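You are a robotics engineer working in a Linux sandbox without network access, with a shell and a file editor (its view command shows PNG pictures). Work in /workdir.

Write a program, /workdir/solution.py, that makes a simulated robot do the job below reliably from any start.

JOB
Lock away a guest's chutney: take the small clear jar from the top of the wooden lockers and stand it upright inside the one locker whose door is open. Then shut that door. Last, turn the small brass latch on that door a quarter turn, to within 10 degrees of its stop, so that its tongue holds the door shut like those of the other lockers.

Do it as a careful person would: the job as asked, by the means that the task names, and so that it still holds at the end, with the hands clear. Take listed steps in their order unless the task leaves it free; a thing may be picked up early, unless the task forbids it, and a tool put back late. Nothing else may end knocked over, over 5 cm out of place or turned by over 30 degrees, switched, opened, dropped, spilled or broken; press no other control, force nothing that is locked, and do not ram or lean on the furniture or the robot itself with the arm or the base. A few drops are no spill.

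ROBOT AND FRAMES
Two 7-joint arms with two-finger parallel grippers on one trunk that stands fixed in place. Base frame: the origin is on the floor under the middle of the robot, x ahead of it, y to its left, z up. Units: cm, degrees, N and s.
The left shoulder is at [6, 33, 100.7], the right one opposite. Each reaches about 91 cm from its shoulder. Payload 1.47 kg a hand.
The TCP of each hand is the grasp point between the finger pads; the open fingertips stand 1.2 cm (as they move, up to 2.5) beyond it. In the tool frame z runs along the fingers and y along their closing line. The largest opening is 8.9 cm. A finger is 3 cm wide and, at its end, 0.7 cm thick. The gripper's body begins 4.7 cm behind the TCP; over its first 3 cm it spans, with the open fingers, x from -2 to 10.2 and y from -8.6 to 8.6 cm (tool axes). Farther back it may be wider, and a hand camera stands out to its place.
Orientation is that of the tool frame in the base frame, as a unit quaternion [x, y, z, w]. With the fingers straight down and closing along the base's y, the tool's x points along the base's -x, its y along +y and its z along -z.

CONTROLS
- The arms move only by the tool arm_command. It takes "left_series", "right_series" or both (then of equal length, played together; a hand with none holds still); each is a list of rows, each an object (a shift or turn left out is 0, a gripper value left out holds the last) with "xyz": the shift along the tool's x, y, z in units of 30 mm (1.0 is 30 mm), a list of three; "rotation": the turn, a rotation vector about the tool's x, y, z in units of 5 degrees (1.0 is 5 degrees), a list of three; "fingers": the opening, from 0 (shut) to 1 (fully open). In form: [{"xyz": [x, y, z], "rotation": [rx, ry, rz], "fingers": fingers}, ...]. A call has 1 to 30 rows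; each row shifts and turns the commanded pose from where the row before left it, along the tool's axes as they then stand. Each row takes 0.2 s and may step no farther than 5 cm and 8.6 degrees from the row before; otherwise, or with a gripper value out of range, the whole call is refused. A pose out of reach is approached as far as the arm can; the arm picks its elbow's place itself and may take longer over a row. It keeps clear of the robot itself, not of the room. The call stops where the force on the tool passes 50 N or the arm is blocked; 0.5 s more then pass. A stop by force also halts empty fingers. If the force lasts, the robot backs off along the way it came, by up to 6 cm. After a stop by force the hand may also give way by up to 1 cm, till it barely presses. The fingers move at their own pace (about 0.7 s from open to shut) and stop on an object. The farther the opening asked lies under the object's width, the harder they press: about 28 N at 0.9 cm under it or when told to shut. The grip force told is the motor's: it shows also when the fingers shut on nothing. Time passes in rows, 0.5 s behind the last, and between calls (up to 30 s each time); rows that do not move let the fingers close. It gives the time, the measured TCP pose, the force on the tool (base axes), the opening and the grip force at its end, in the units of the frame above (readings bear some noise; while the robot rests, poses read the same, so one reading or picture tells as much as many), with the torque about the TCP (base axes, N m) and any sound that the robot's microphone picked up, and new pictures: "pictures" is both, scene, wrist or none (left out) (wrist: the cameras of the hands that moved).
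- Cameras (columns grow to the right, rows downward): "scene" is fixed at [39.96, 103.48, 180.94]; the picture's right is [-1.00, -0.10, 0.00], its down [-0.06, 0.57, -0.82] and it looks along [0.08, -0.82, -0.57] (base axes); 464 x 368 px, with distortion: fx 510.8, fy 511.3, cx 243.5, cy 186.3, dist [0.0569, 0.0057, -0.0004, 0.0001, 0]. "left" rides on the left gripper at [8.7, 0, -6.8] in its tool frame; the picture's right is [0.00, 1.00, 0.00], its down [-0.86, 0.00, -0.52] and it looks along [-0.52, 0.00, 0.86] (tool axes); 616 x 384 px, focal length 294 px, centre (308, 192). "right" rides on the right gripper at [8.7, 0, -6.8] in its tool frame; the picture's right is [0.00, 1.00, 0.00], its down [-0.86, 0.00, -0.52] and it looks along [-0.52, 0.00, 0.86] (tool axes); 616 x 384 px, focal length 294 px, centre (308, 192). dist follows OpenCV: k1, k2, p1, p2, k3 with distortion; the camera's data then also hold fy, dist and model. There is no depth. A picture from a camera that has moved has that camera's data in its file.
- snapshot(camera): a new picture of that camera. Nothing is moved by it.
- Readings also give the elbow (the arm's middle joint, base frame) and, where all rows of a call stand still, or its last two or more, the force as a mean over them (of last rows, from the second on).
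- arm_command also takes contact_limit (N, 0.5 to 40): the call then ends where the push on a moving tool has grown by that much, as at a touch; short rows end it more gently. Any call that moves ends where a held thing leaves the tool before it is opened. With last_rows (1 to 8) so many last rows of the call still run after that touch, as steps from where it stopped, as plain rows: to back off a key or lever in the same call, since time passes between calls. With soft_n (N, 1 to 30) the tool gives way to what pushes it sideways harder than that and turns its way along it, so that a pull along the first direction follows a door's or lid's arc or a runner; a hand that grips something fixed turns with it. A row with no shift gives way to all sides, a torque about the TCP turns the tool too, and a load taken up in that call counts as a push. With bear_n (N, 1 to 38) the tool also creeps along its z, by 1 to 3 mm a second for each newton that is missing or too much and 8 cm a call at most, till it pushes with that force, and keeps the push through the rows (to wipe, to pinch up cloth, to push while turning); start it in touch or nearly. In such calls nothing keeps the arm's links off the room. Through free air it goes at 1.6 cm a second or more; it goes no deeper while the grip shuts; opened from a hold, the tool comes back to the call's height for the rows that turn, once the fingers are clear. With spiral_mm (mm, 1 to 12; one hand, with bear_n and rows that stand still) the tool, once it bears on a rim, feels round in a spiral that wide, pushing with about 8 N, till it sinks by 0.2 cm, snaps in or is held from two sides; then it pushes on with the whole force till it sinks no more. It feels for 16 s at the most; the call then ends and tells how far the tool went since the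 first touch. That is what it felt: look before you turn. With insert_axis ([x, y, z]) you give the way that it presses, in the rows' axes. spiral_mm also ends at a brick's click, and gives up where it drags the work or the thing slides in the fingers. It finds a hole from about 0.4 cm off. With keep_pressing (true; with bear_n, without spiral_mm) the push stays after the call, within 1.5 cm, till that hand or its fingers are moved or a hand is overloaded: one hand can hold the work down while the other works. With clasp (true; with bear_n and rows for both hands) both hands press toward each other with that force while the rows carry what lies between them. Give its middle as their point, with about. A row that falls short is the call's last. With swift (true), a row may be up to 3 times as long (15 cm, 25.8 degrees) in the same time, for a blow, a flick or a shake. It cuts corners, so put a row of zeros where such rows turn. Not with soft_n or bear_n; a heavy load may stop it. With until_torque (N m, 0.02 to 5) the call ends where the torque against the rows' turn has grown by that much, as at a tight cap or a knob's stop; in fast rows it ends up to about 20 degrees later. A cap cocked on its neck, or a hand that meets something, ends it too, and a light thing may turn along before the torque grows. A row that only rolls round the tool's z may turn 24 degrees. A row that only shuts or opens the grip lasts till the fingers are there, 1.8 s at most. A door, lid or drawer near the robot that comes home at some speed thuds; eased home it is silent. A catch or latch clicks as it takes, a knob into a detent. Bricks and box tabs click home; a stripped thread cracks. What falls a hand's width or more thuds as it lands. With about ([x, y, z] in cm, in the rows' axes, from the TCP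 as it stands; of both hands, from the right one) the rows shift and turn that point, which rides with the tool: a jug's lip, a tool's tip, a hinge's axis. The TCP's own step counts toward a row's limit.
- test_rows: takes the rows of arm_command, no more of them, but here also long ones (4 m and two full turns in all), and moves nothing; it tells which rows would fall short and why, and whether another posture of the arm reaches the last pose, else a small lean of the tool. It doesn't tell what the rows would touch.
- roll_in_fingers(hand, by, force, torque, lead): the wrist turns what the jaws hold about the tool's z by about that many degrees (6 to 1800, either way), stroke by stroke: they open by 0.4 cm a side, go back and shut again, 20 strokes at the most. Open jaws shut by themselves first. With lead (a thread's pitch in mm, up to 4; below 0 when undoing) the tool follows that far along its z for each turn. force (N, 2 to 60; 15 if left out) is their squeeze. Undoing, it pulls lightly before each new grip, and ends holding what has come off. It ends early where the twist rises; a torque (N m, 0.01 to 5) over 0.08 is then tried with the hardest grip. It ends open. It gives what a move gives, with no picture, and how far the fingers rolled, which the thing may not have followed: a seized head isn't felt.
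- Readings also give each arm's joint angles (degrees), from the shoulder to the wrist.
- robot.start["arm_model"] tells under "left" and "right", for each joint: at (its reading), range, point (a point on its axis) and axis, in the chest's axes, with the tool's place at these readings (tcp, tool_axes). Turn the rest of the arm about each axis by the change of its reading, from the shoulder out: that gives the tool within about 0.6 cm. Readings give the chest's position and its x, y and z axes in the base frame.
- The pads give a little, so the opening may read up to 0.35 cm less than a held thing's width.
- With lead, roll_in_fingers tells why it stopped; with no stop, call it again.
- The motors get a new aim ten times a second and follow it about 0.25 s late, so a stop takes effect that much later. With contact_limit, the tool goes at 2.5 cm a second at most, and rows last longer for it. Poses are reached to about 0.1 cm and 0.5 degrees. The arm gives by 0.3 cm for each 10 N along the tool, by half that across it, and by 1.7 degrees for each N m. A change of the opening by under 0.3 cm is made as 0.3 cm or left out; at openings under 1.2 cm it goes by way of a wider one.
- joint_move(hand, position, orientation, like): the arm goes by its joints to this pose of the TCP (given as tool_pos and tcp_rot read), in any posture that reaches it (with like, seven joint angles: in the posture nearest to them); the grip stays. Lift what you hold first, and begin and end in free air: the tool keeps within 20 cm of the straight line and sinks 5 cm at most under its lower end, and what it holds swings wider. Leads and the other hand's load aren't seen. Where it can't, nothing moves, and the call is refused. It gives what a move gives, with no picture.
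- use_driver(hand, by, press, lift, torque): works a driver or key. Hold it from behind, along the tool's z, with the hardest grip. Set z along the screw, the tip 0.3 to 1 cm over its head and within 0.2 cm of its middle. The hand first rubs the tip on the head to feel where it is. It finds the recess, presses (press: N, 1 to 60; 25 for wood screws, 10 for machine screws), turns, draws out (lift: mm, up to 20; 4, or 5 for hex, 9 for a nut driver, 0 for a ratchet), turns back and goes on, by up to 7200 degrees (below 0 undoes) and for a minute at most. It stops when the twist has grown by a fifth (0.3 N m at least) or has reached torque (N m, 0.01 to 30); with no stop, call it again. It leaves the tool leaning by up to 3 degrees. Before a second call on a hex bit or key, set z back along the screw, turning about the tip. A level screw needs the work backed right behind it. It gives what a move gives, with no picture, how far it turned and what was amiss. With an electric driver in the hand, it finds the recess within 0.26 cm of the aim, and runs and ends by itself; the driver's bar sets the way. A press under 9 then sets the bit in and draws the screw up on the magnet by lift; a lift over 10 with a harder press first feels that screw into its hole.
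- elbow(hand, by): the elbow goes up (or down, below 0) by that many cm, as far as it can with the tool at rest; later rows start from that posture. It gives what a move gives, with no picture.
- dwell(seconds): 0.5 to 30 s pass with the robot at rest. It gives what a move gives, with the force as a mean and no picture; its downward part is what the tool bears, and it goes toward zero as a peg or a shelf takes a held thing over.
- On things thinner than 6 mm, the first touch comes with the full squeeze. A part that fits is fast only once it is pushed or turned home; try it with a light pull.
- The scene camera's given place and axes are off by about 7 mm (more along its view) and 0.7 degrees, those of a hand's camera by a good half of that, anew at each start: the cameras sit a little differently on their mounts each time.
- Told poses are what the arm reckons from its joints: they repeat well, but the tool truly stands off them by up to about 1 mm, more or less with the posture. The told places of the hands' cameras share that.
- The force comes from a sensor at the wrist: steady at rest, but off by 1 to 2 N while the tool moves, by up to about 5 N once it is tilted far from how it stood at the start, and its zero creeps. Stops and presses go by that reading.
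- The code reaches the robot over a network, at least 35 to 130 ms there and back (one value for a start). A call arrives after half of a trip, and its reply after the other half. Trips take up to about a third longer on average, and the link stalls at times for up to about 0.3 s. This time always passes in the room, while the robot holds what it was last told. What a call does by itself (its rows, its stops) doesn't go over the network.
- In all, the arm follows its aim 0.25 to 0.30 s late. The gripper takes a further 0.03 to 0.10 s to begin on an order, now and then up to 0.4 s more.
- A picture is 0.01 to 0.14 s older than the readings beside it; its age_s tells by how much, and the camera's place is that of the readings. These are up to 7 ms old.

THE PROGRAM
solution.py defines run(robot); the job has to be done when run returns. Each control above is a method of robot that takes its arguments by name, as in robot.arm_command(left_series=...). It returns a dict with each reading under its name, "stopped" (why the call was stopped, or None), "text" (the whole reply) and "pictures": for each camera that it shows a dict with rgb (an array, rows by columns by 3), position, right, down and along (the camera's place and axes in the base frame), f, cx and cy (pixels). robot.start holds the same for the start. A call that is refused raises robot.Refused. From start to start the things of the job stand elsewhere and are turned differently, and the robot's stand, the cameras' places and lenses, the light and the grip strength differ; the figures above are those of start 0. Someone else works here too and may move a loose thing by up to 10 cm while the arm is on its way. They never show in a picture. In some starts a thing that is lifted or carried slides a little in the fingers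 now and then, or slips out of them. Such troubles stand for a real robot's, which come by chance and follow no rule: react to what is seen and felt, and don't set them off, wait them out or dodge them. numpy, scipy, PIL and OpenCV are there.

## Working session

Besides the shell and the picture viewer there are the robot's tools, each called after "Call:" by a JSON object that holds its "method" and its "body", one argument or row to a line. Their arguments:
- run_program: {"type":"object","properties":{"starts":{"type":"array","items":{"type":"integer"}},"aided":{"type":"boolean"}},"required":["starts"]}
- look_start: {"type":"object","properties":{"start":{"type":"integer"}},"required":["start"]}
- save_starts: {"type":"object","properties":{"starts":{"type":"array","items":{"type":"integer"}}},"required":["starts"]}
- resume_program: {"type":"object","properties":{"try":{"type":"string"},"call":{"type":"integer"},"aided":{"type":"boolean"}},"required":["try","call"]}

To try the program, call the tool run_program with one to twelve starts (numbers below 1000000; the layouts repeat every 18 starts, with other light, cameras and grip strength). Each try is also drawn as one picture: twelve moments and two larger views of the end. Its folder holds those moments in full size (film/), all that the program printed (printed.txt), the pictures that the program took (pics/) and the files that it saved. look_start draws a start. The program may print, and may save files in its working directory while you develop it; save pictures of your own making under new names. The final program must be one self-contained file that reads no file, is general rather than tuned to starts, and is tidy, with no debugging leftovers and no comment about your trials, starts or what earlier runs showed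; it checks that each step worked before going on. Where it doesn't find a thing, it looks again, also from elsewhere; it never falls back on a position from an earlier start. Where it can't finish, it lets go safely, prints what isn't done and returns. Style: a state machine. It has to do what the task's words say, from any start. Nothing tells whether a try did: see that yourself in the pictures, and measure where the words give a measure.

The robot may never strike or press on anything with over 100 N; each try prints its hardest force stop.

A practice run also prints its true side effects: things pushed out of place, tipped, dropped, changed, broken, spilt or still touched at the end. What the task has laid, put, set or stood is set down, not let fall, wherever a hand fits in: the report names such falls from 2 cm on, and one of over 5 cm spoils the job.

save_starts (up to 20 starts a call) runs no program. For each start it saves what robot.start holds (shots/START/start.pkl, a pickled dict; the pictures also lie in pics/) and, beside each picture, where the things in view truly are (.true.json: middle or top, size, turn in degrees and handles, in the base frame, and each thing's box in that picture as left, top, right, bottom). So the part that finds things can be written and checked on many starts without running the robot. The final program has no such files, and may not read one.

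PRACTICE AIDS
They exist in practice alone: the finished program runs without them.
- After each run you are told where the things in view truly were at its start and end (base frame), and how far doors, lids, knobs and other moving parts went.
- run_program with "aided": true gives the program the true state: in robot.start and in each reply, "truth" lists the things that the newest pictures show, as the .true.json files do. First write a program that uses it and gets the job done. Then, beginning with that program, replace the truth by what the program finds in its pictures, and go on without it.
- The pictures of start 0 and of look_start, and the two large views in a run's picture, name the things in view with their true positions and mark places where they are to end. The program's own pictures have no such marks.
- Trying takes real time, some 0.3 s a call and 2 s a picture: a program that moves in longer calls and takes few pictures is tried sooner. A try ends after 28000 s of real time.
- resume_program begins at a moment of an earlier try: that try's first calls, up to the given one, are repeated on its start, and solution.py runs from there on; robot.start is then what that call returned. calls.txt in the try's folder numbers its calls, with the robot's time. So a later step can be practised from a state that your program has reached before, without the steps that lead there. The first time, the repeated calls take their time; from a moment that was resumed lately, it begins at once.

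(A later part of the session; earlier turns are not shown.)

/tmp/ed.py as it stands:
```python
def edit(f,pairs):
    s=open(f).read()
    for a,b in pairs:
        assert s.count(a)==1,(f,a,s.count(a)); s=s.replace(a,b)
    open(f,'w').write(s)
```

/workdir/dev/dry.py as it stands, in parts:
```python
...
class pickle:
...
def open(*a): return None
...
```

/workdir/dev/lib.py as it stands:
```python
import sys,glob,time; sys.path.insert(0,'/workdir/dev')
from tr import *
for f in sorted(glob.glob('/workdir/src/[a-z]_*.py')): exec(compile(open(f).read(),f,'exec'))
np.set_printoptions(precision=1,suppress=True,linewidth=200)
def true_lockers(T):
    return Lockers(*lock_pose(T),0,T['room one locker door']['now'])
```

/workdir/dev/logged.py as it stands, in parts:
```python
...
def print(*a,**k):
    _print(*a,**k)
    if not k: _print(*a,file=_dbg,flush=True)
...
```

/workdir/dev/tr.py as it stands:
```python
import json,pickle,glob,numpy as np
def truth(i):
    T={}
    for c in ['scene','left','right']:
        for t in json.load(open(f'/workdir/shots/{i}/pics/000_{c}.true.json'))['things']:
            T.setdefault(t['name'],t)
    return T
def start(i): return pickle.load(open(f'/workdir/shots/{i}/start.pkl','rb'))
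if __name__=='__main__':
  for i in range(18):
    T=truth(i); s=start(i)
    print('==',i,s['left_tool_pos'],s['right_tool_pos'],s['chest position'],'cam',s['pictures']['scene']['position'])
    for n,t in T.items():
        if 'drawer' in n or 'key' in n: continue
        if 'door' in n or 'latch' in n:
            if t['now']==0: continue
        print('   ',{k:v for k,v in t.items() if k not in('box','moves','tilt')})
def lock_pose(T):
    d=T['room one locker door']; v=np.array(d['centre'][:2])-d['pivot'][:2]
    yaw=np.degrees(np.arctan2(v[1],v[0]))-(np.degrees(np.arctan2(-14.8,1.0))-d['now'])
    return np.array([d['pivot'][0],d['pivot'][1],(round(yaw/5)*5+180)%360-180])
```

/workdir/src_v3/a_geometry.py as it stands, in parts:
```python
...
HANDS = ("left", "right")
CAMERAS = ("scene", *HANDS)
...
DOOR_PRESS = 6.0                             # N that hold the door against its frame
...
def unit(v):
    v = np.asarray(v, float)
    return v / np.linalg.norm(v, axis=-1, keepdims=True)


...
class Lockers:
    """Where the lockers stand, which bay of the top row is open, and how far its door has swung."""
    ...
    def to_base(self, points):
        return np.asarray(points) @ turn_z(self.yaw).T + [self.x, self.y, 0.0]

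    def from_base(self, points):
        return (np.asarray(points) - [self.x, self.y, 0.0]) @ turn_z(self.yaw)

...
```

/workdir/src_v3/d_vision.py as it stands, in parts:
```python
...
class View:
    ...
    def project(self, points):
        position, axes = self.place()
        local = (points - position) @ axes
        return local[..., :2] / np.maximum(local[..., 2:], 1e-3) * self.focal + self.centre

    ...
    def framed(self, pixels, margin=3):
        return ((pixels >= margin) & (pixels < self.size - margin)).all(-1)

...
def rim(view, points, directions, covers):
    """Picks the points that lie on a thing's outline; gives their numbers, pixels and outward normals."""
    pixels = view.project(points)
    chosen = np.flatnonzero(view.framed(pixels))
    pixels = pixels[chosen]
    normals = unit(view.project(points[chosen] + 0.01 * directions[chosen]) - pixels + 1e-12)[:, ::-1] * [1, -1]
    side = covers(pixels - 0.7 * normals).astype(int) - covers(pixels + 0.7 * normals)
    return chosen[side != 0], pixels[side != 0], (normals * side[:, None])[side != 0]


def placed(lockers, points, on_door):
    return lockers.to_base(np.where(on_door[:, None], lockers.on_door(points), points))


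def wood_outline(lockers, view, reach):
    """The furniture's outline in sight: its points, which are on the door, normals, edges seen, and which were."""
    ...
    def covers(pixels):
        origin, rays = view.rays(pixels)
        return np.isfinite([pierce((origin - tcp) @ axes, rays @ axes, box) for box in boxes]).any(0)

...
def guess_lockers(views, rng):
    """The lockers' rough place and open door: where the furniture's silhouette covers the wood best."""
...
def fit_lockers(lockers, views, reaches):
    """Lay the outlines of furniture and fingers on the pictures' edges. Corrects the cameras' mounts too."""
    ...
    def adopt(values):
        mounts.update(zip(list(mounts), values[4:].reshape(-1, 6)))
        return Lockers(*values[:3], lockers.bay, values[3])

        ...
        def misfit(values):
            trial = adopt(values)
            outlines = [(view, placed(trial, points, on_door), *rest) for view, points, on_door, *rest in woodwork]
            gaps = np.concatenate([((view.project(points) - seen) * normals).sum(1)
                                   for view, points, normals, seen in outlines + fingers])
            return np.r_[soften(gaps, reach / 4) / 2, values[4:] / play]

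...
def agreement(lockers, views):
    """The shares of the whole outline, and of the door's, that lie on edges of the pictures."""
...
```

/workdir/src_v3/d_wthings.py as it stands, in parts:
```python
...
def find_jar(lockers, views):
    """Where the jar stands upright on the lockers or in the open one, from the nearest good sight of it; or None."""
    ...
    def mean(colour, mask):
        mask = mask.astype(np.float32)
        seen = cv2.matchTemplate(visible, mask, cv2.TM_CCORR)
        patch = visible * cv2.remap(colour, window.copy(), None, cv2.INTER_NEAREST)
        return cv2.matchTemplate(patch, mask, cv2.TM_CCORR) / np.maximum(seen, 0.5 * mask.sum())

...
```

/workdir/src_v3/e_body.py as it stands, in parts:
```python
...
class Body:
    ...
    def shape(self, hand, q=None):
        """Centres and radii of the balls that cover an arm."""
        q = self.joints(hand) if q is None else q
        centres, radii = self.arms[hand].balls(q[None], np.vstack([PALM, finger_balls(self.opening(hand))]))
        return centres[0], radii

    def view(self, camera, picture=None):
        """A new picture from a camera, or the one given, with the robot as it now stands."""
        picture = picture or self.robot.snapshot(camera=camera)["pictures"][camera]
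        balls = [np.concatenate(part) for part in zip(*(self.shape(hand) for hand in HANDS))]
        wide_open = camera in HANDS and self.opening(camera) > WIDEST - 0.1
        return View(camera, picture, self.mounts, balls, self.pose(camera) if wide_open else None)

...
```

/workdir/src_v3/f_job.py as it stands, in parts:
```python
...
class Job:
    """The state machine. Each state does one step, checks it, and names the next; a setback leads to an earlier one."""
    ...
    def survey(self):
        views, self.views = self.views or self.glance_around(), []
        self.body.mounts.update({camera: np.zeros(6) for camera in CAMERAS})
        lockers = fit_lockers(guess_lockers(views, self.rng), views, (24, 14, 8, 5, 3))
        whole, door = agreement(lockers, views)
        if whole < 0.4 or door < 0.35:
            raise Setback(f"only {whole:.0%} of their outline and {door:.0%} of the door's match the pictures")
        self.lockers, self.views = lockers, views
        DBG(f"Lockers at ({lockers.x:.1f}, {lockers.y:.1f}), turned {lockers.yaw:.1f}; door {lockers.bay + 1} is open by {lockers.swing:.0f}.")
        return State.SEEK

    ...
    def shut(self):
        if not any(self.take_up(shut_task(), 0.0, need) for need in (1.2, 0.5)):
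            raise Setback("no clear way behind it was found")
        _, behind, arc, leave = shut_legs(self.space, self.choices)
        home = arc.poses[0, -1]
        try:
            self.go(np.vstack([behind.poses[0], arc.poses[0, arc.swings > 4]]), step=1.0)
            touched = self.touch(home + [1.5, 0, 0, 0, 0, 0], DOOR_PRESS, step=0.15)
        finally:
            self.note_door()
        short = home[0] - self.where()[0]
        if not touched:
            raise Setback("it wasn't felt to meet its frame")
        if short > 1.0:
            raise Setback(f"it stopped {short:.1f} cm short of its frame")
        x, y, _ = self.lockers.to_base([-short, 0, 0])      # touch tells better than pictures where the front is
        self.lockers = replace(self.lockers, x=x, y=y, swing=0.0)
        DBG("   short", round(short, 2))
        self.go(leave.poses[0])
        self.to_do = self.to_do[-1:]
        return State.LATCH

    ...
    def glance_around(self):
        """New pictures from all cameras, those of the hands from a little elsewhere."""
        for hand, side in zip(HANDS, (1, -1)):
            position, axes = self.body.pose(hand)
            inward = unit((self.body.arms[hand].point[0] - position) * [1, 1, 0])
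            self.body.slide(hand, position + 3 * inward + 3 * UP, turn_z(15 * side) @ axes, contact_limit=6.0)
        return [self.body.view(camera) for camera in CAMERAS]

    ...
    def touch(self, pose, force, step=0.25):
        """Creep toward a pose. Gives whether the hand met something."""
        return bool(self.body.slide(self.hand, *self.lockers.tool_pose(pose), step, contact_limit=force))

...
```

View /tmp/a.png

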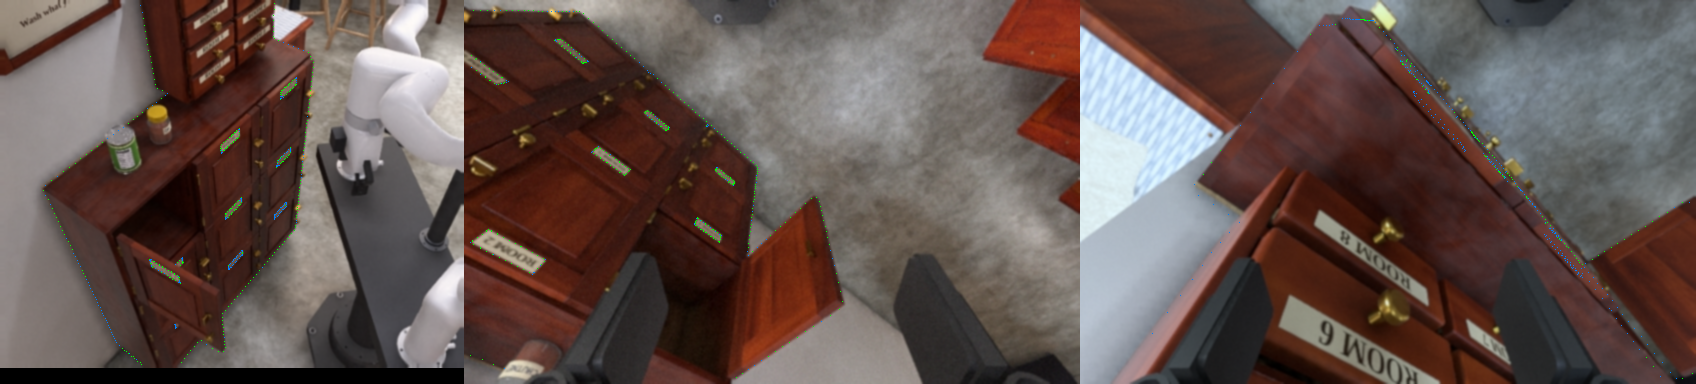

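```bash
cd /workdir && cat > dev/allstarts.py <<'E'
exec(open('/workdir/dev/lib.py').read())
import pickle,os
np.set_printoptions(precision=2)
class R:
    def __init__(s,st): s.start=st; s.Refused=KeyError
def DBG(*a): pass
if not os.path.exists('/tmp/starts.pkl'):
    S={i:(start(i),true_lockers(truth(i)).__dict__) for i in range(54)}
    for d in glob.glob('runs/0[12]*_start*'):
        n=int(d.split('start')[1])
        if n not in S and os.path.exists(d+'/log.pkl'):
            st=pickle.load(open(d+'/log.pkl','rb'))[0][2]
            if 'truth' in st: S[n]=(st,true_lockers({t['name']:t for t in st['truth']}).__dict__)
    pickle.dump(S,open('/tmp/starts.pkl','wb'))
S=pickle.load(open('/tmp/starts.pkl','rb'))
if __name__=='__main__':
    tag=sys.argv[1]; part=int(sys.argv[2])
    if len(sys.argv)>3: exec(open(sys.argv[3]).read())
    out={}
    for n in sorted(S)[part::2]:
        st,T=S[n]; T=Lockers(**T); j=Job(R(st)); V=j.views
        g=f'/tmp/guess_{n}.pkl'
        if not os.path.exists(g): pickle.dump(guess_lockers(V,j.rng).__dict__,open(g,'wb'))
        L=fit_lockers(Lockers(**pickle.load(open(g,'rb'))),V,(24,14,8,5,3))
        out[n]=[*agreement(L,V),*(T.from_base(L.to_base([0,-22,0]))[:2]-[0,-22]),L.swing-T.swing,max(np.abs(j.body.mounts[h][3:]).max() for h in HANDS)]
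    pickle.dump(out,open(f'/tmp/res_{tag}_{part}.pkl','wb'))
E
cat > /tmp/rep.py <<'E'
import pickle,sys,numpy as np
np.set_printoptions(precision=2,suppress=True,linewidth=200)
for tag in sys.argv[1:]:
    o={}; [o.update(pickle.load(open(f'/tmp/res_{tag}_{p}.pkl','rb'))) for p in (0,1)]
    n=np.array(list(o)); a=np.array(list(o.values()))
    print(tag,len(n),'whole min',np.sort(a[:,0])[:5],'door min',np.sort(a[:,1])[:5]); e=np.hypot(a[:,2],a[:,3]); k=np.argsort(-e)[:8]
    print('   rms',np.sqrt((a[:,2:]**2).mean(0)),'worst',*[f"{n[i]}:{a[i,2]:.2f},{a[i,3]:.2f}" for i in k])
E
export OMP_NUM_THREADS=1; python3 -c "
__name__='x'; exec(open('dev/allstarts.py').read()); print(len(S))"; time ( python3 dev/allstarts.py base 0 & python3 dev/allstarts.py base 1; wait ); python3 /tmp/rep.py base
```

```text
73
base 73 whole min [0.53 0.54 0.55 0.56 0.57] door min [0.59 0.64 0.65 0.67 0.68]
   rms [0.14 0.09 0.23 0.4 ] worst 72:0.62,-0.03 36:-0.59,-0.11 41:0.43,0.10 39:0.27,-0.24 11:0.26,-0.03 43:0.17,0.17 19:-0.01,-0.21 87:-0.19,0.07
real	0m36.371s
user	1m6.803s
sys	0m0.845s
```

```bash
cd /workdir && export OMP_NUM_THREADS=1; for w in 2.0 3.0 4.0; do cat > /tmp/v.py <<E
def rim(view, points, directions, covers):
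    pixels = view.project(points)
    chosen = np.flatnonzero(view.framed(pixels))
    pixels = pixels[chosen]
    normals = unit(view.project(points[chosen] + 0.01 * directions[chosen]) - pixels + 1e-12)[:, ::-1] * [1, -1]
    near, far = (covers(pixels - k * normals).astype(int) - covers(pixels + k * normals) for k in (0.7, $w))
    side = near * (near == far)
    return chosen[side != 0], pixels[side != 0], (normals * side[:, None])[side != 0]
E
( python3 dev/allstarts.py w$w 0 /tmp/v.py & python3 dev/allstarts.py w$w 1 /tmp/v.py; wait ); done; python3 /tmp/rep.py base w2.0 w3.0 w4.0
```

```text
base 73 whole min [0.53 0.54 0.55 0.56 0.57] door min [0.59 0.64 0.65 0.67 0.68]
   rms [0.14 0.09 0.23 0.4 ] worst 72:0.62,-0.03 36:-0.59,-0.11 41:0.43,0.10 39:0.27,-0.24 11:0.26,-0.03 43:0.17,0.17 19:-0.01,-0.21 87:-0.19,0.07
w2.0 73 whole min [0.6  0.62 0.63 0.65 0.65] door min [0.58 0.69 0.7  0.76 0.76]
   rms [0.09 0.09 0.18 0.38] worst 72:0.46,-0.00 43:0.19,0.12 87:-0.20,0.07 19:-0.01,-0.21 39:0.14,-0.15 14:-0.14,0.14 42:-0.15,0.10 36:-0.10,-0.16
w3.0 73 whole min [0.66 0.66 0.66 0.67 0.68] door min [0.77 0.77 0.77 0.78 0.79]
   rms [0.1  0.09 0.25 0.36] worst 36:-0.35,-0.06 72:0.25,-0.03 43:0.21,0.11 87:-0.22,0.06 19:-0.03,-0.21 14:-0.14,0.15 42:-0.19,0.09 6:-0.19,0.07
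w4.0 73 whole min [0.64 0.66 0.67 0.68 0.69] door min [0.57 0.78 0.79 0.8  0.8 ]
   rms [0.1  0.09 0.24 0.36] worst 43:0.20,0.19 6:-0.23,0.08 72:0.24,-0.03 87:-0.22,0.07 19:-0.05,-0.22 42:-0.21,0.08 9:-0.17,-0.14 36:-0.21,0.03
```

```bash
cd /workdir && export OMP_NUM_THREADS=1; python3 - <<'E'
exec(open('/tmp/ed.py').read())
edit('src/d_vision.py',[('''    """Picks the points that lie on a thing's outline; gives their numbers, pixels and outward normals."""
''','''    """Picks the points that lie on a thing's outline, but for slivers. Gives their numbers, pixels and normals."""
'''),
('''    side = covers(pixels - 0.7 * normals).astype(int) - covers(pixels + 0.7 * normals)
''','''    near, far = (covers(pixels - k * normals).astype(int) - covers(pixels + k * normals) for k in (0.7, 3.5))
    side = near * (near == far)
''')])
edit('src/f_job.py',[("self.touch(home + [1.5, 0, 0, 0, 0, 0], DOOR_PRESS, step=0.15)","self.touch(home + [1.6, 0, 0, 0, 0, 0], DOOR_PRESS, step=0.15)"),
("if short > 1.0:","if short > 1.3:")])
E
( python3 dev/allstarts.py new 0 & python3 dev/allstarts.py new 1; wait ); python3 /tmp/rep.py new; head -5 dev/vis.py; ( python3 dev/all54.py 0 27 > /tmp/s1.txt 2>&1 & python3 dev/all54.py 27 54 > /tmp/s2.txt 2>&1; wait ); cat /tmp/s1.txt /tmp/s2.txt | cut -c1-150
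```

```text
new 73 whole min [0.65 0.66 0.67 0.69 0.69] door min [0.56 0.77 0.78 0.78 0.78]
   rms [0.1  0.09 0.21 0.36] worst 36:-0.27,-0.09 72:0.27,0.05 6:-0.24,0.08 19:-0.05,-0.23 43:0.20,0.11 87:-0.22,0.06 14:-0.18,0.14 42:-0.20,0.08
exec(open('/workdir/dev/lib.py').read())
from mont import mont
def balls_of(s,arms):
    cs=[arms[h].balls(np.array(s[h+'_joint angles'],float)[None],np.vstack([PALM,finger_balls(s[h+'_opening'])])) for h in HANDS]
    return np.vstack([c[0] for c,r in cs]),np.concatenate([r for c,r in cs])
0 [0.75 0.83] latch [0.12 0.08] sw 0.1 jar [ 0.07 -0.1 ] [ 0.07 -0.1 ] tin ('at', [15.6, -19.1])
1 [0.67 0.78] latch [-0.04 -0.06] sw 0.1 jar [-0.02 -0.11] [-0.02 -0.11] tin -
2 [0.85 0.88] latch [-0.01  0.02] sw -0.0 jar [-0.07 -0.03] [ 0.14 -0.19] tin [ 0.18 -0.12]
3 [0.76 0.92] latch [-0.15 -0.03] sw -0.4 jar [-0.27 -0.1 ] [-0.27 -0.1 ] tin ('at', [14.9, -22.3])
4 [0.8  0.83] latch [-0.08 -0.  ] sw -0.1 jar [-0.01 -0.19] [-0.01 -0.19] tin [-0.03 -0.1 ]
5 [0.8  0.91] latch [-0.03  0.09] sw -0.3 jar [-0.1   0.11] [-0.1   0.11] tin ('at', [22.9, -9.6])
6 [0.65 0.82] latch [-0.21  0.08] sw 0.8 jar [-0.47  0.28] [-0.47  0.28] tin [-0.35  0.24]
7 [0.74 0.96] latch [0.09 0.12] sw -0.2 jar [-0.06 -0.13] [-0.06 -0.13] tin ('at', [22.1, -9.3])
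8 [0.84 0.98] latch [-0.08 -0.16] sw -0.2 jar [-0.21 -0.25] [-0.21 -0.25] tin ('at', [22.1, -9.3])
9 [0.83 0.84] latch [-0.16 -0.14] sw -0.1 jar [-0.05 -0.36] [-0.05 -0.36] tin [-0.01 -0.38]
10 [0.81 0.9 ] latch [0.   0.05] sw -0.2 jar [ 0.02 -0.07] [ 0.02 -0.07] tin [ 0.08 -0.09]
11 [0.78 0.93] latch [0.11 0.05] sw -0.2 jar [ 0.05 -0.33] [ 0.05 -0.33] tin ('at', [22.7, -9.5])
12 [0.79 0.88] latch [-0.04  0.01] sw -0.1 jar [ 0.19 -0.1 ] [-0.06  0.12] tin [-0.81 -1.41]
13 [0.78 0.93] latch [-0.05 -0.09] sw 0.1 jar [ 0.04 -0.28] [ 0.04 -0.28] tin [ 0.03 -0.16]
14 [0.71 0.78] latch [-0.15  0.14] sw 0.2 jar [-0.21  0.11] [-0.69 -0.36] tin -
15 [0.82 0.92] latch [-0.1   0.02] sw -0.3 jar [ 0.06 -0.3 ] [ 0.06 -0.3 ] tin [-0.06 -0.34]
16 [0.71 0.85] latch [ 0.   -0.07] sw 0.1 jar [ 0.02 -0.22] [ 0.02 -0.22] tin [-0.02 -0.09]
17 [0.69 0.94] latch [-0.13 -0.12] sw 0.1 jar [-0.28  0.01] [-0.28  0.01] tin [-0.2  -0.02]
18 [0.73 0.92] latch [-0.07 -0.05] sw -0.0 jar [-0.08 -0.2 ] [-0.08 -0.2 ] tin ('at', [15.1, -18.8])
19 [0.84 0.84] latch [-0.06 -0.23] sw 0.1 jar [-0.06 -0.26] [-0.06 -0.26] tin [ 0.19 -0.4 ]
20 [0.8  0.86] latch [-0.11  0.03] sw 0.1 jar [-0.06 -0.03] [-0.06 -0.03] tin [-0.14  0.12]
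21 [0.7  0.91] latch [-0.11  0.08] sw -0.4 jar [-0.12 -0.16] [-0.12 -0.16] tin ('at', [14.9, -22.4])
22 [0.75 0.86] latch [-0.17 -0.1 ] sw 0.1 jar [-0.08 -0.15] [-0.08 -0.15] tin [ 0.05 -0.22]
23 [0.86 0.98] latch [-0.03  0.1 ] sw -0.2 jar [-0.09  0.04] [-0.09  0.04] tin ('at', [22.9, -9.6])
24 [0.78 0.95] latch [-0.15 -0.03] sw -0.1 jar [-0.17 -0.  ] [-0.17 -0.  ] tin [-0.38 -0.02]
25 [0.79 0.93] latch [0.06 0.14] sw -0.2 jar [0.05 0.1 ] [0.05 0.1 ] tin ('at', [22.2, -9.4])
26 [0.81 0.97] latch [-0.08  0.1 ] sw -0.3 jar [-0.04 -0.03] [-0.03 -0.05] tin ('at', [22.1, -9.5])
27 [0.85 0.91] latch [-0.07 -0.15] sw -0.2 jar [-0.09 -0.31] [-0.09 -0.31] tin [-0.28 -0.18]
28 [0.71 0.88] latch [-0.07  0.06] sw -0.0 jar [-0.03 -0.17] [-0.03 -0.17] tin [-0.1  -0.14]
29 [0.77 0.85] latch [-0.09  0.07] sw -0.3 jar [-0.14 -0.27] [-0.14 -0.27] tin ('at', [22.5, -9.3])
30 [0.92 0.95] latch [-0.05  0.01] sw -0.1 jar [0.14 0.04] [-0.05 -0.02] tin [-0.09 -0.26]
31 [0.83 0.9 ] latch [-0.04 -0.1 ] sw -0.1 jar [-0.05 -0.17] [-0.05 -0.17] tin [ 0.03 -0.08]
32 [0.76 0.9 ] latch [ 0.01 -0.05] sw -0.1 jar [ 0.06 -0.13] [ 0.06 -0.13] tin -
33 [0.77 0.83] latch [-0.1   0.07] sw -0.2 jar [-0.21 -0.08] [-0.21 -0.08] tin [ 1.56 -0.89]
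34 [0.85 0.91] latch [-0.03 -0.07] sw 0.1 jar [-0.13 -0.04] [-0.13 -0.04] tin [-0.13  0.02]
35 [0.8  0.91] latch [-0.01  0.08] sw -0.1 jar [-0.09 -0.08] [-0.09 -0.08] tin [ 0.01 -0.02]
36 [0.66 0.9 ] latch [-0.29 -0.09] sw -0.5 jar [-0.56 -0.2 ] [-0.56 -0.2 ] tin ('at', [14.9, -19.0])
37 [0.73 0.77] latch [ 0.09 -0.1 ] sw -0.0 jar [ 0.07 -0.21] [ 0.07 -0.21] tin -
38 [0.71 0.84] latch [ 0.02 -0.01] sw 0.1 jar [ 0.02 -0.01] [ 0.02 -0.01] tin [-0.09  0.08]
39 [0.75 0.94] latch [ 0.09 -0.1 ] sw -0.2 jar [-0.07 -0.16] [-0.1  -0.23] tin ('at', [14.8, -22.2])
40 [0.72 0.56] latch [0.02 0.01] sw 0.1 jar [-3.88  0.41] [-3.88  0.41] tin [-3.82 -0.09]
41 [0.8  0.91] latch [0.12 0.01] sw -0.0 jar [-0.1  -0.03] [-0.1  -0.03] tin ('at', [22.7, -9.3])
42 [0.73 0.78] latch [-0.19  0.08] sw 0.1 jar [-0.14  0.02] [-0.14  0.02] tin [-0.2   0.16]
43 [0.72 0.89] latch [0.2  0.11] sw -0.2 jar [0.46 0.39] [ 0.05 -0.06] tin ('at', [22.4, -9.4])
44 [0.79 0.9 ] latch [-0.03 -0.09] sw -0.1 jar [-0.07 -0.13] [-0.08 -0.12] tin ('at', [22.2, -9.6])
45 [0.83 0.94] latch [-0.01 -0.08] sw -0.1 jar [ 0.1  -0.38] [ 0.1  -0.38] tin [ 0.1  -0.31]
46 [0.72 0.91] latch [-0.02  0.11] sw -0.2 jar [-0.06  0.01] [-0.06  0.01] tin [0.02 0.17]
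47 [0.75 0.92] latch [0.02 0.03] sw 0.0 jar [ 0.04 -0.34] [ 0.04 -0.34] tin ('at', [22.6, -9.2])
48 [0.81 0.87] latch [-0.03  0.01] sw -0.2 jar [0.07 0.07] [-0.09  0.18] tin [-0.63 -0.78]
49 [0.73 0.82] latch [-0.03 -0.1 ] sw 0.1 jar [-0.07 -0.4 ] [-0.07 -0.4 ] tin [-0.13 -0.26]
50 [0.77 0.85] latch [-0.13 -0.08] sw 0.1 jar [-0.15 -0.12] [-0.11 -0.23] tin ('at', [24.0, -9.3])
51 [0.77 0.94] latch [-0.12 -0.06] sw -0.1 jar [-0.23  0.  ] [-0.12 -0.25] tin [-0.07 -0.39]
52 [0.8  0.89] latch [-0.05 -0.09] sw 0.1 jar [ 0.   -0.31] [ 0.   -0.31] tin [ 0.24 -0.36]
53 [0.85 0.89] latch [-0.12 -0.05] sw 0.0 jar [-0.3  -0.06] [-0.3  -0.06] tin [-0.08 -0.19]
```

```bash
cd /workdir && export OMP_NUM_THREADS=1; cat > /tmp/e40.py <<'E'
__name__='x'; exec(open('/workdir/dev/allstarts.py').read())
n=int(sys.argv[1]); st,T=S[n]; print(T); j=Job(R(st)); V=j.views
L=Lockers(**pickle.load(open(f'/tmp/guess_{n}.pkl','rb'))); print(L)
for r in (24,14,8,5,3):
    L=fit_lockers(L,V,(r,)); print(r,np.array([L.x,L.y,L.yaw,L.swing]),j.body.mounts['scene'],[np.array(agreement(L,[v])) for v in V])
from PIL import Image
ims=[]
for v in V:
    im=v.rgb.clip(0,255).astype(np.uint8).copy()
    pts,od,n,seen,found=wood_outline(L,v,4)
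    for p,f in zip(v.project(placed(L,pts,od)),found):
        if v.framed(p): im[int(p[1]):int(p[1])+2,int(p[0]):int(p[0])+2]=(0,255,0) if f else (0,128,255)
    ims.append(np.pad(im,((0,384-im.shape[0]),(0,0),(0,0))))
Image.fromarray(np.hstack(ims)).save('/tmp/a.png')
E
python3 /tmp/e40.py 40
```

```text
{'x': np.float64(57.2), 'y': np.float64(18.0), 'yaw': np.float64(0.0), 'bay': 0, 'swing': 85.0}
Lockers(x=np.float64(56.817509755682686), y=np.float64(16.932817959541943), yaw=np.float64(3.394714575439318), bay=0, swing=np.float64(90.76232657668461))
24 [56.42 17.96  1.19 86.04] [-3.33  0.29 -1.21  0.92  2.81 -0.39] [array([0.29, 0.78]), array([0.62, 0.37]), array([0.82, 0.68])]
14 [56.61 18.11  0.9  85.59] [-2.92  0.01  1.27  0.41  2.72  0.26] [array([0.3, 0.7]), array([0.63, 0.37]), array([0.84, 0.68])]
8 [56.69 18.13  0.84 85.51] [-2.08  0.14  2.82  0.31  2.47  0.84] [array([0.21, 0.45]), array([0.65, 0.33]), array([0.84, 0.71])]
5 [57.1  18.01  0.16 85.19] [ 0.43 -0.35  0.93  0.52  1.91 -0.04] [array([0.18, 0.38]), array([0.72, 0.37]), array([0.87, 1.  ])]
3 [57.17 18.01  0.1  85.13] [ 0.53 -0.36  0.68  0.5   1.74 -0.06] [array([0.17, 0.38]), array([0.73, 0.47]), array([0.88, 0.94])]
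```

View /tmp/a.png

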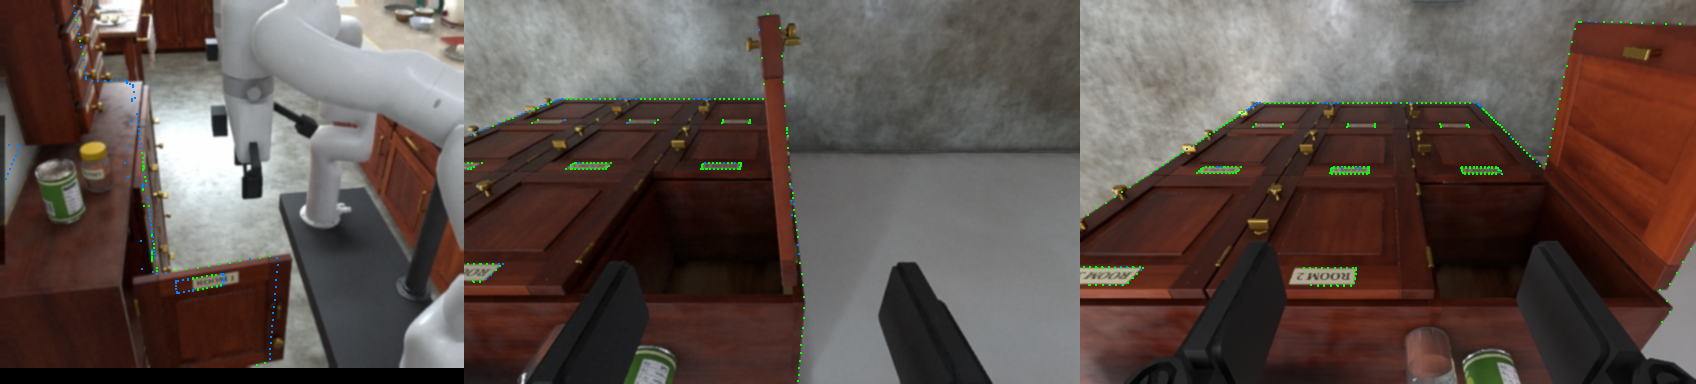

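```bash
cd /workdir && export OMP_NUM_THREADS=1; cat > dev/twopass.py <<'E'
name=__name__; __name__='x'; exec(open('/workdir/dev/allstarts.py').read())
part=int(sys.argv[1]); out={}
def truejar(st):
    for t in st.get('truth',[]):
        if t['name']=='chutney jar': return np.array(t['centre'])
for n in sorted(S)[part::2]:
    st,T=S[n]; T=Lockers(**T); J=np.array(truth(n)['chutney jar']['centre']) if n<54 else truejar(st)
    for seed in range(3):
        j=Job(R(st)); V=j.views
        def zero(): j.body.mounts.update({c:np.zeros(6) for c in CAMERAS})
        def res(L):
            p=find_jar(L,V[:1])
            return [*agreement(L,V),*(T.from_base(L.to_base([0,-22,0]))[:2]-[0,-22]),L.swing-T.swing,-1 if p is None else np.hypot(*(L.to_base(p)-J)[:2]),*[agreement(L,[v])[0] for v in V]]
        g=f'/tmp/guess_{n}_{seed}.pkl'
        if not os.path.exists(g): pickle.dump(guess_lockers(V,np.random.default_rng(seed)).__dict__,open(g,'wb'))
        L=fit_lockers(Lockers(**pickle.load(open(g,'rb'))),V,(24,14,8,5,3)); a=res(L)
        zero(); L2=fit_lockers(L,V,(14,8,5,3)); b=res(L2)
        zero(); L3=fit_lockers(L,V,(10,6,4,3)); c=res(L3)
        out[n,seed]=[a,b,c]
pickle.dump(out,open(f'/tmp/two_{part}.pkl','wb'))
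E
cat > /tmp/rep2.py <<'E'
import pickle,sys,numpy as np
np.set_printoptions(precision=2,suppress=True,linewidth=200)
o={}; [o.update(pickle.load(open(f'/tmp/two_{p}.pkl','rb'))) for p in (0,1)]
n=list(o); A=np.array(list(o.values()))
for v in range(A.shape[1]):
    a=A[:,v]; e=np.hypot(a[:,2],a[:,3])
    print(v,len(n),'whole',np.sort(a[:,0])[:4],'door',np.sort(a[:,1])[:4],'rms',np.sqrt((a[:,2:5]**2).mean(0)))
    print('   worst',*[f"{n[i]}:{e[i]:.2f}" for i in np.argsort(-e)[:6]]); print('   jar',(a[:,5]<0).sum(),*[f"{n[i]}:{a[i,5]:.2f}" for i in np.argsort(-a[:,5])[:7]])
    print('   scene agreement',*[f"{n[i]}:{a[i,6]:.2f}" for i in np.argsort(a[:,6])[:7]])
E
time ( python3 dev/twopass.py 0 & python3 dev/twopass.py 1; wait ); python3 /tmp/rep2.py
```

```text
0 219 whole [0.64 0.65 0.65 0.65] door [0.56 0.71 0.74 0.77] rms [0.1  0.09 0.22]
   worst (72, 1):0.37 (36, 0):0.29 (43, 1):0.28 (72, 2):0.28 (72, 0):0.27 (6, 1):0.26
   jar 0 (40, 0):3.91 (14, 0):0.77 (14, 1):0.74 (14, 2):0.72 (6, 1):0.60 (36, 0):0.59 (6, 0):0.55
   scene agreement (40, 0):0.17 (1, 1):0.30 (1, 2):0.31 (1, 0):0.33 (37, 0):0.35 (37, 2):0.35 (37, 1):0.36
1 219 whole [0.64 0.65 0.65 0.66] door [0.74 0.75 0.77 0.78] rms [0.09 0.09 0.21]
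   worst (43, 2):0.27 (61, 2):0.27 (43, 1):0.26 (43, 0):0.26 (61, 1):0.26 (6, 0):0.26
   jar 0 (14, 0):0.78 (14, 1):0.78 (14, 2):0.76 (89, 0):0.54 (6, 0):0.50 (89, 1):0.49 (89, 2):0.49
   scene agreement (1, 2):0.31 (1, 1):0.32 (1, 0):0.33 (37, 1):0.34 (37, 0):0.35 (37, 2):0.35 (40, 1):0.37
2 219 whole [0.64 0.64 0.66 0.67] door [0.77 0.77 0.77 0.77] rms [0.09 0.09 0.19]
   worst (43, 0):0.30 (43, 2):0.27 (43, 1):0.27 (61, 0):0.27 (61, 2):0.26 (61, 1):0.26
   jar 0 (14, 2):0.77 (14, 0):0.76 (14, 1):0.70 (36, 0):0.65 (36, 2):0.52 (6, 0):0.51 (89, 1):0.51
   scene agreement (1, 0):0.32 (1, 2):0.32 (1, 1):0.34 (37, 2):0.35 (37, 0):0.35 (37, 1):0.36 (40, 0):0.37
real	3m31.101s
user	6m29.170s
sys	0m1.160s
```

```bash
cd /workdir && export OMP_NUM_THREADS=1; python3 - <<'E'
exec(open('/tmp/ed.py').read())
edit('src/f_job.py',[('''        views, self.views = self.views or self.glance_around(), []
        self.body.mounts.update({camera: np.zeros(6) for camera in CAMERAS})
        lockers = fit_lockers(guess_lockers(views, self.rng), views, (24, 14, 8, 5, 3))
''','''        """Guess and fit; then fit afresh from there, since a rough guess may lead the mounts' corrections astray."""
        views, self.views, lockers = self.views or self.glance_around(), [], None
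        for reaches in ((24, 14, 8, 5, 3), (14, 8, 5, 3)):
            self.body.mounts.update({camera: np.zeros(6) for camera in CAMERAS})
            lockers = fit_lockers(lockers or guess_lockers(views, self.rng), views, reaches)
''')])
edit('src/d_vision.py',[("            trial = adopt(values)\n            outlines = [(view, placed(trial, points,","            moved = adopt(values)\n            outlines = [(view, placed(moved, points,")])
E
dev/build.sh; awk 'length>120' solution.py; grep -n -i -E "DBG|truth|open\(|pickle|trial|start [0-9]|layout" solution.py; grep -n "#" solution.py | cut -c1-170; md5sum solution.py
```

```text
1538 lines
23:ARM_GIVE = np.array([0.01, 0.01, 0.025])     # cm for each N along the tool's axes, reckoned low
24:DOOR_PRESS = 6.0                             # N that hold the door against its frame
27:# The furniture, in the lockers' frame. Boxes are (x0, x1, y0, y1, z0, z1).
40:# The rest of the room, drawn large: the low furniture beside the lockers, all behind the robot, and the notice.
44:# The robot's table, mast and head, in the base frame.
47:# The left arm, held straight up, as rods (link, end, end); an end is (x, y, z, radius) from the shoulder.
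58:# The gripper's body as balls (x, y, z, radius) in the tool frame.
67:# How far a hand's camera, and the scene's, may sit off its told place: shifts and turns in its own axes.
75:# Geometry.
232:# Planning.
257:    things: tuple = ()          # (x, y, foot z, radius, height) in the lockers' frame
258:    other_arm: tuple = None     # centres and radii of its balls
260:    jar: object = None          # for each candidate, how far below the pads the foot of a held jar hangs
261:    touching: bool = False      # the finger pads are meant to touch something
262:    wary: bool = False          # loose things may stand anywhere on top of the lockers
263:    berth: float = 0.0          # more room for the hand, which may swing wide in a joint move
312:    swings: np.ndarray = None   # the door's angle at each step, where the hand moves it
313:    slack: float = 0.0          # clearance that this leg may do without
377:        costs += np.abs(seeds - q_now).sum(1) / 200 + (np.maximum(0, seeds[:, 3] - 150) / 4) ** 2      # hard to get to
432:# The hand's paths.
434:STANDOFF = 13.0         # from the jar, where the hand begins to close in
435:APPROACH_STEPS = 5      # with a look before each
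436:LIFT = 3.0              # of the carried jar over the top and the shelf
437:GRIP_DEPTH = 0.7        # of the jar's axis beyond the TCP
689:# Finding the lockers in pictures.
696:        self.open_hand = open_hand      # the pose of the camera's own hand, if its fingers stand wide open
942:# Finding the jar, the tin and the latch.
1077:# The controls and the state machine.
1190:    # The clearance asked for, and the margin round loose things. As a last resort a finger may graze the tin.
1198:        self.hand, self.space, self.choices = HANDS[0], None, None      # of the plan under way
1199:        self.grip, self.legs = BY_WALL, []      # how the jar is held, and the legs still to go with it
1200:        self.laden = False                      # whether the hand has the jar
1201:        self.trail, self.sag = [], 0.0          # the poses that it has come through, and how far it has slid down
1218:    # The states.
1314:        x, y, _ = self.lockers.to_base([-short, 0, 0])      # touch tells better than pictures where the front is
1348:    # Looking.
1396:    # Handling.
1471:    # Getting about.
9be2082de0879bdb515b18db003babe2  solution.py
```

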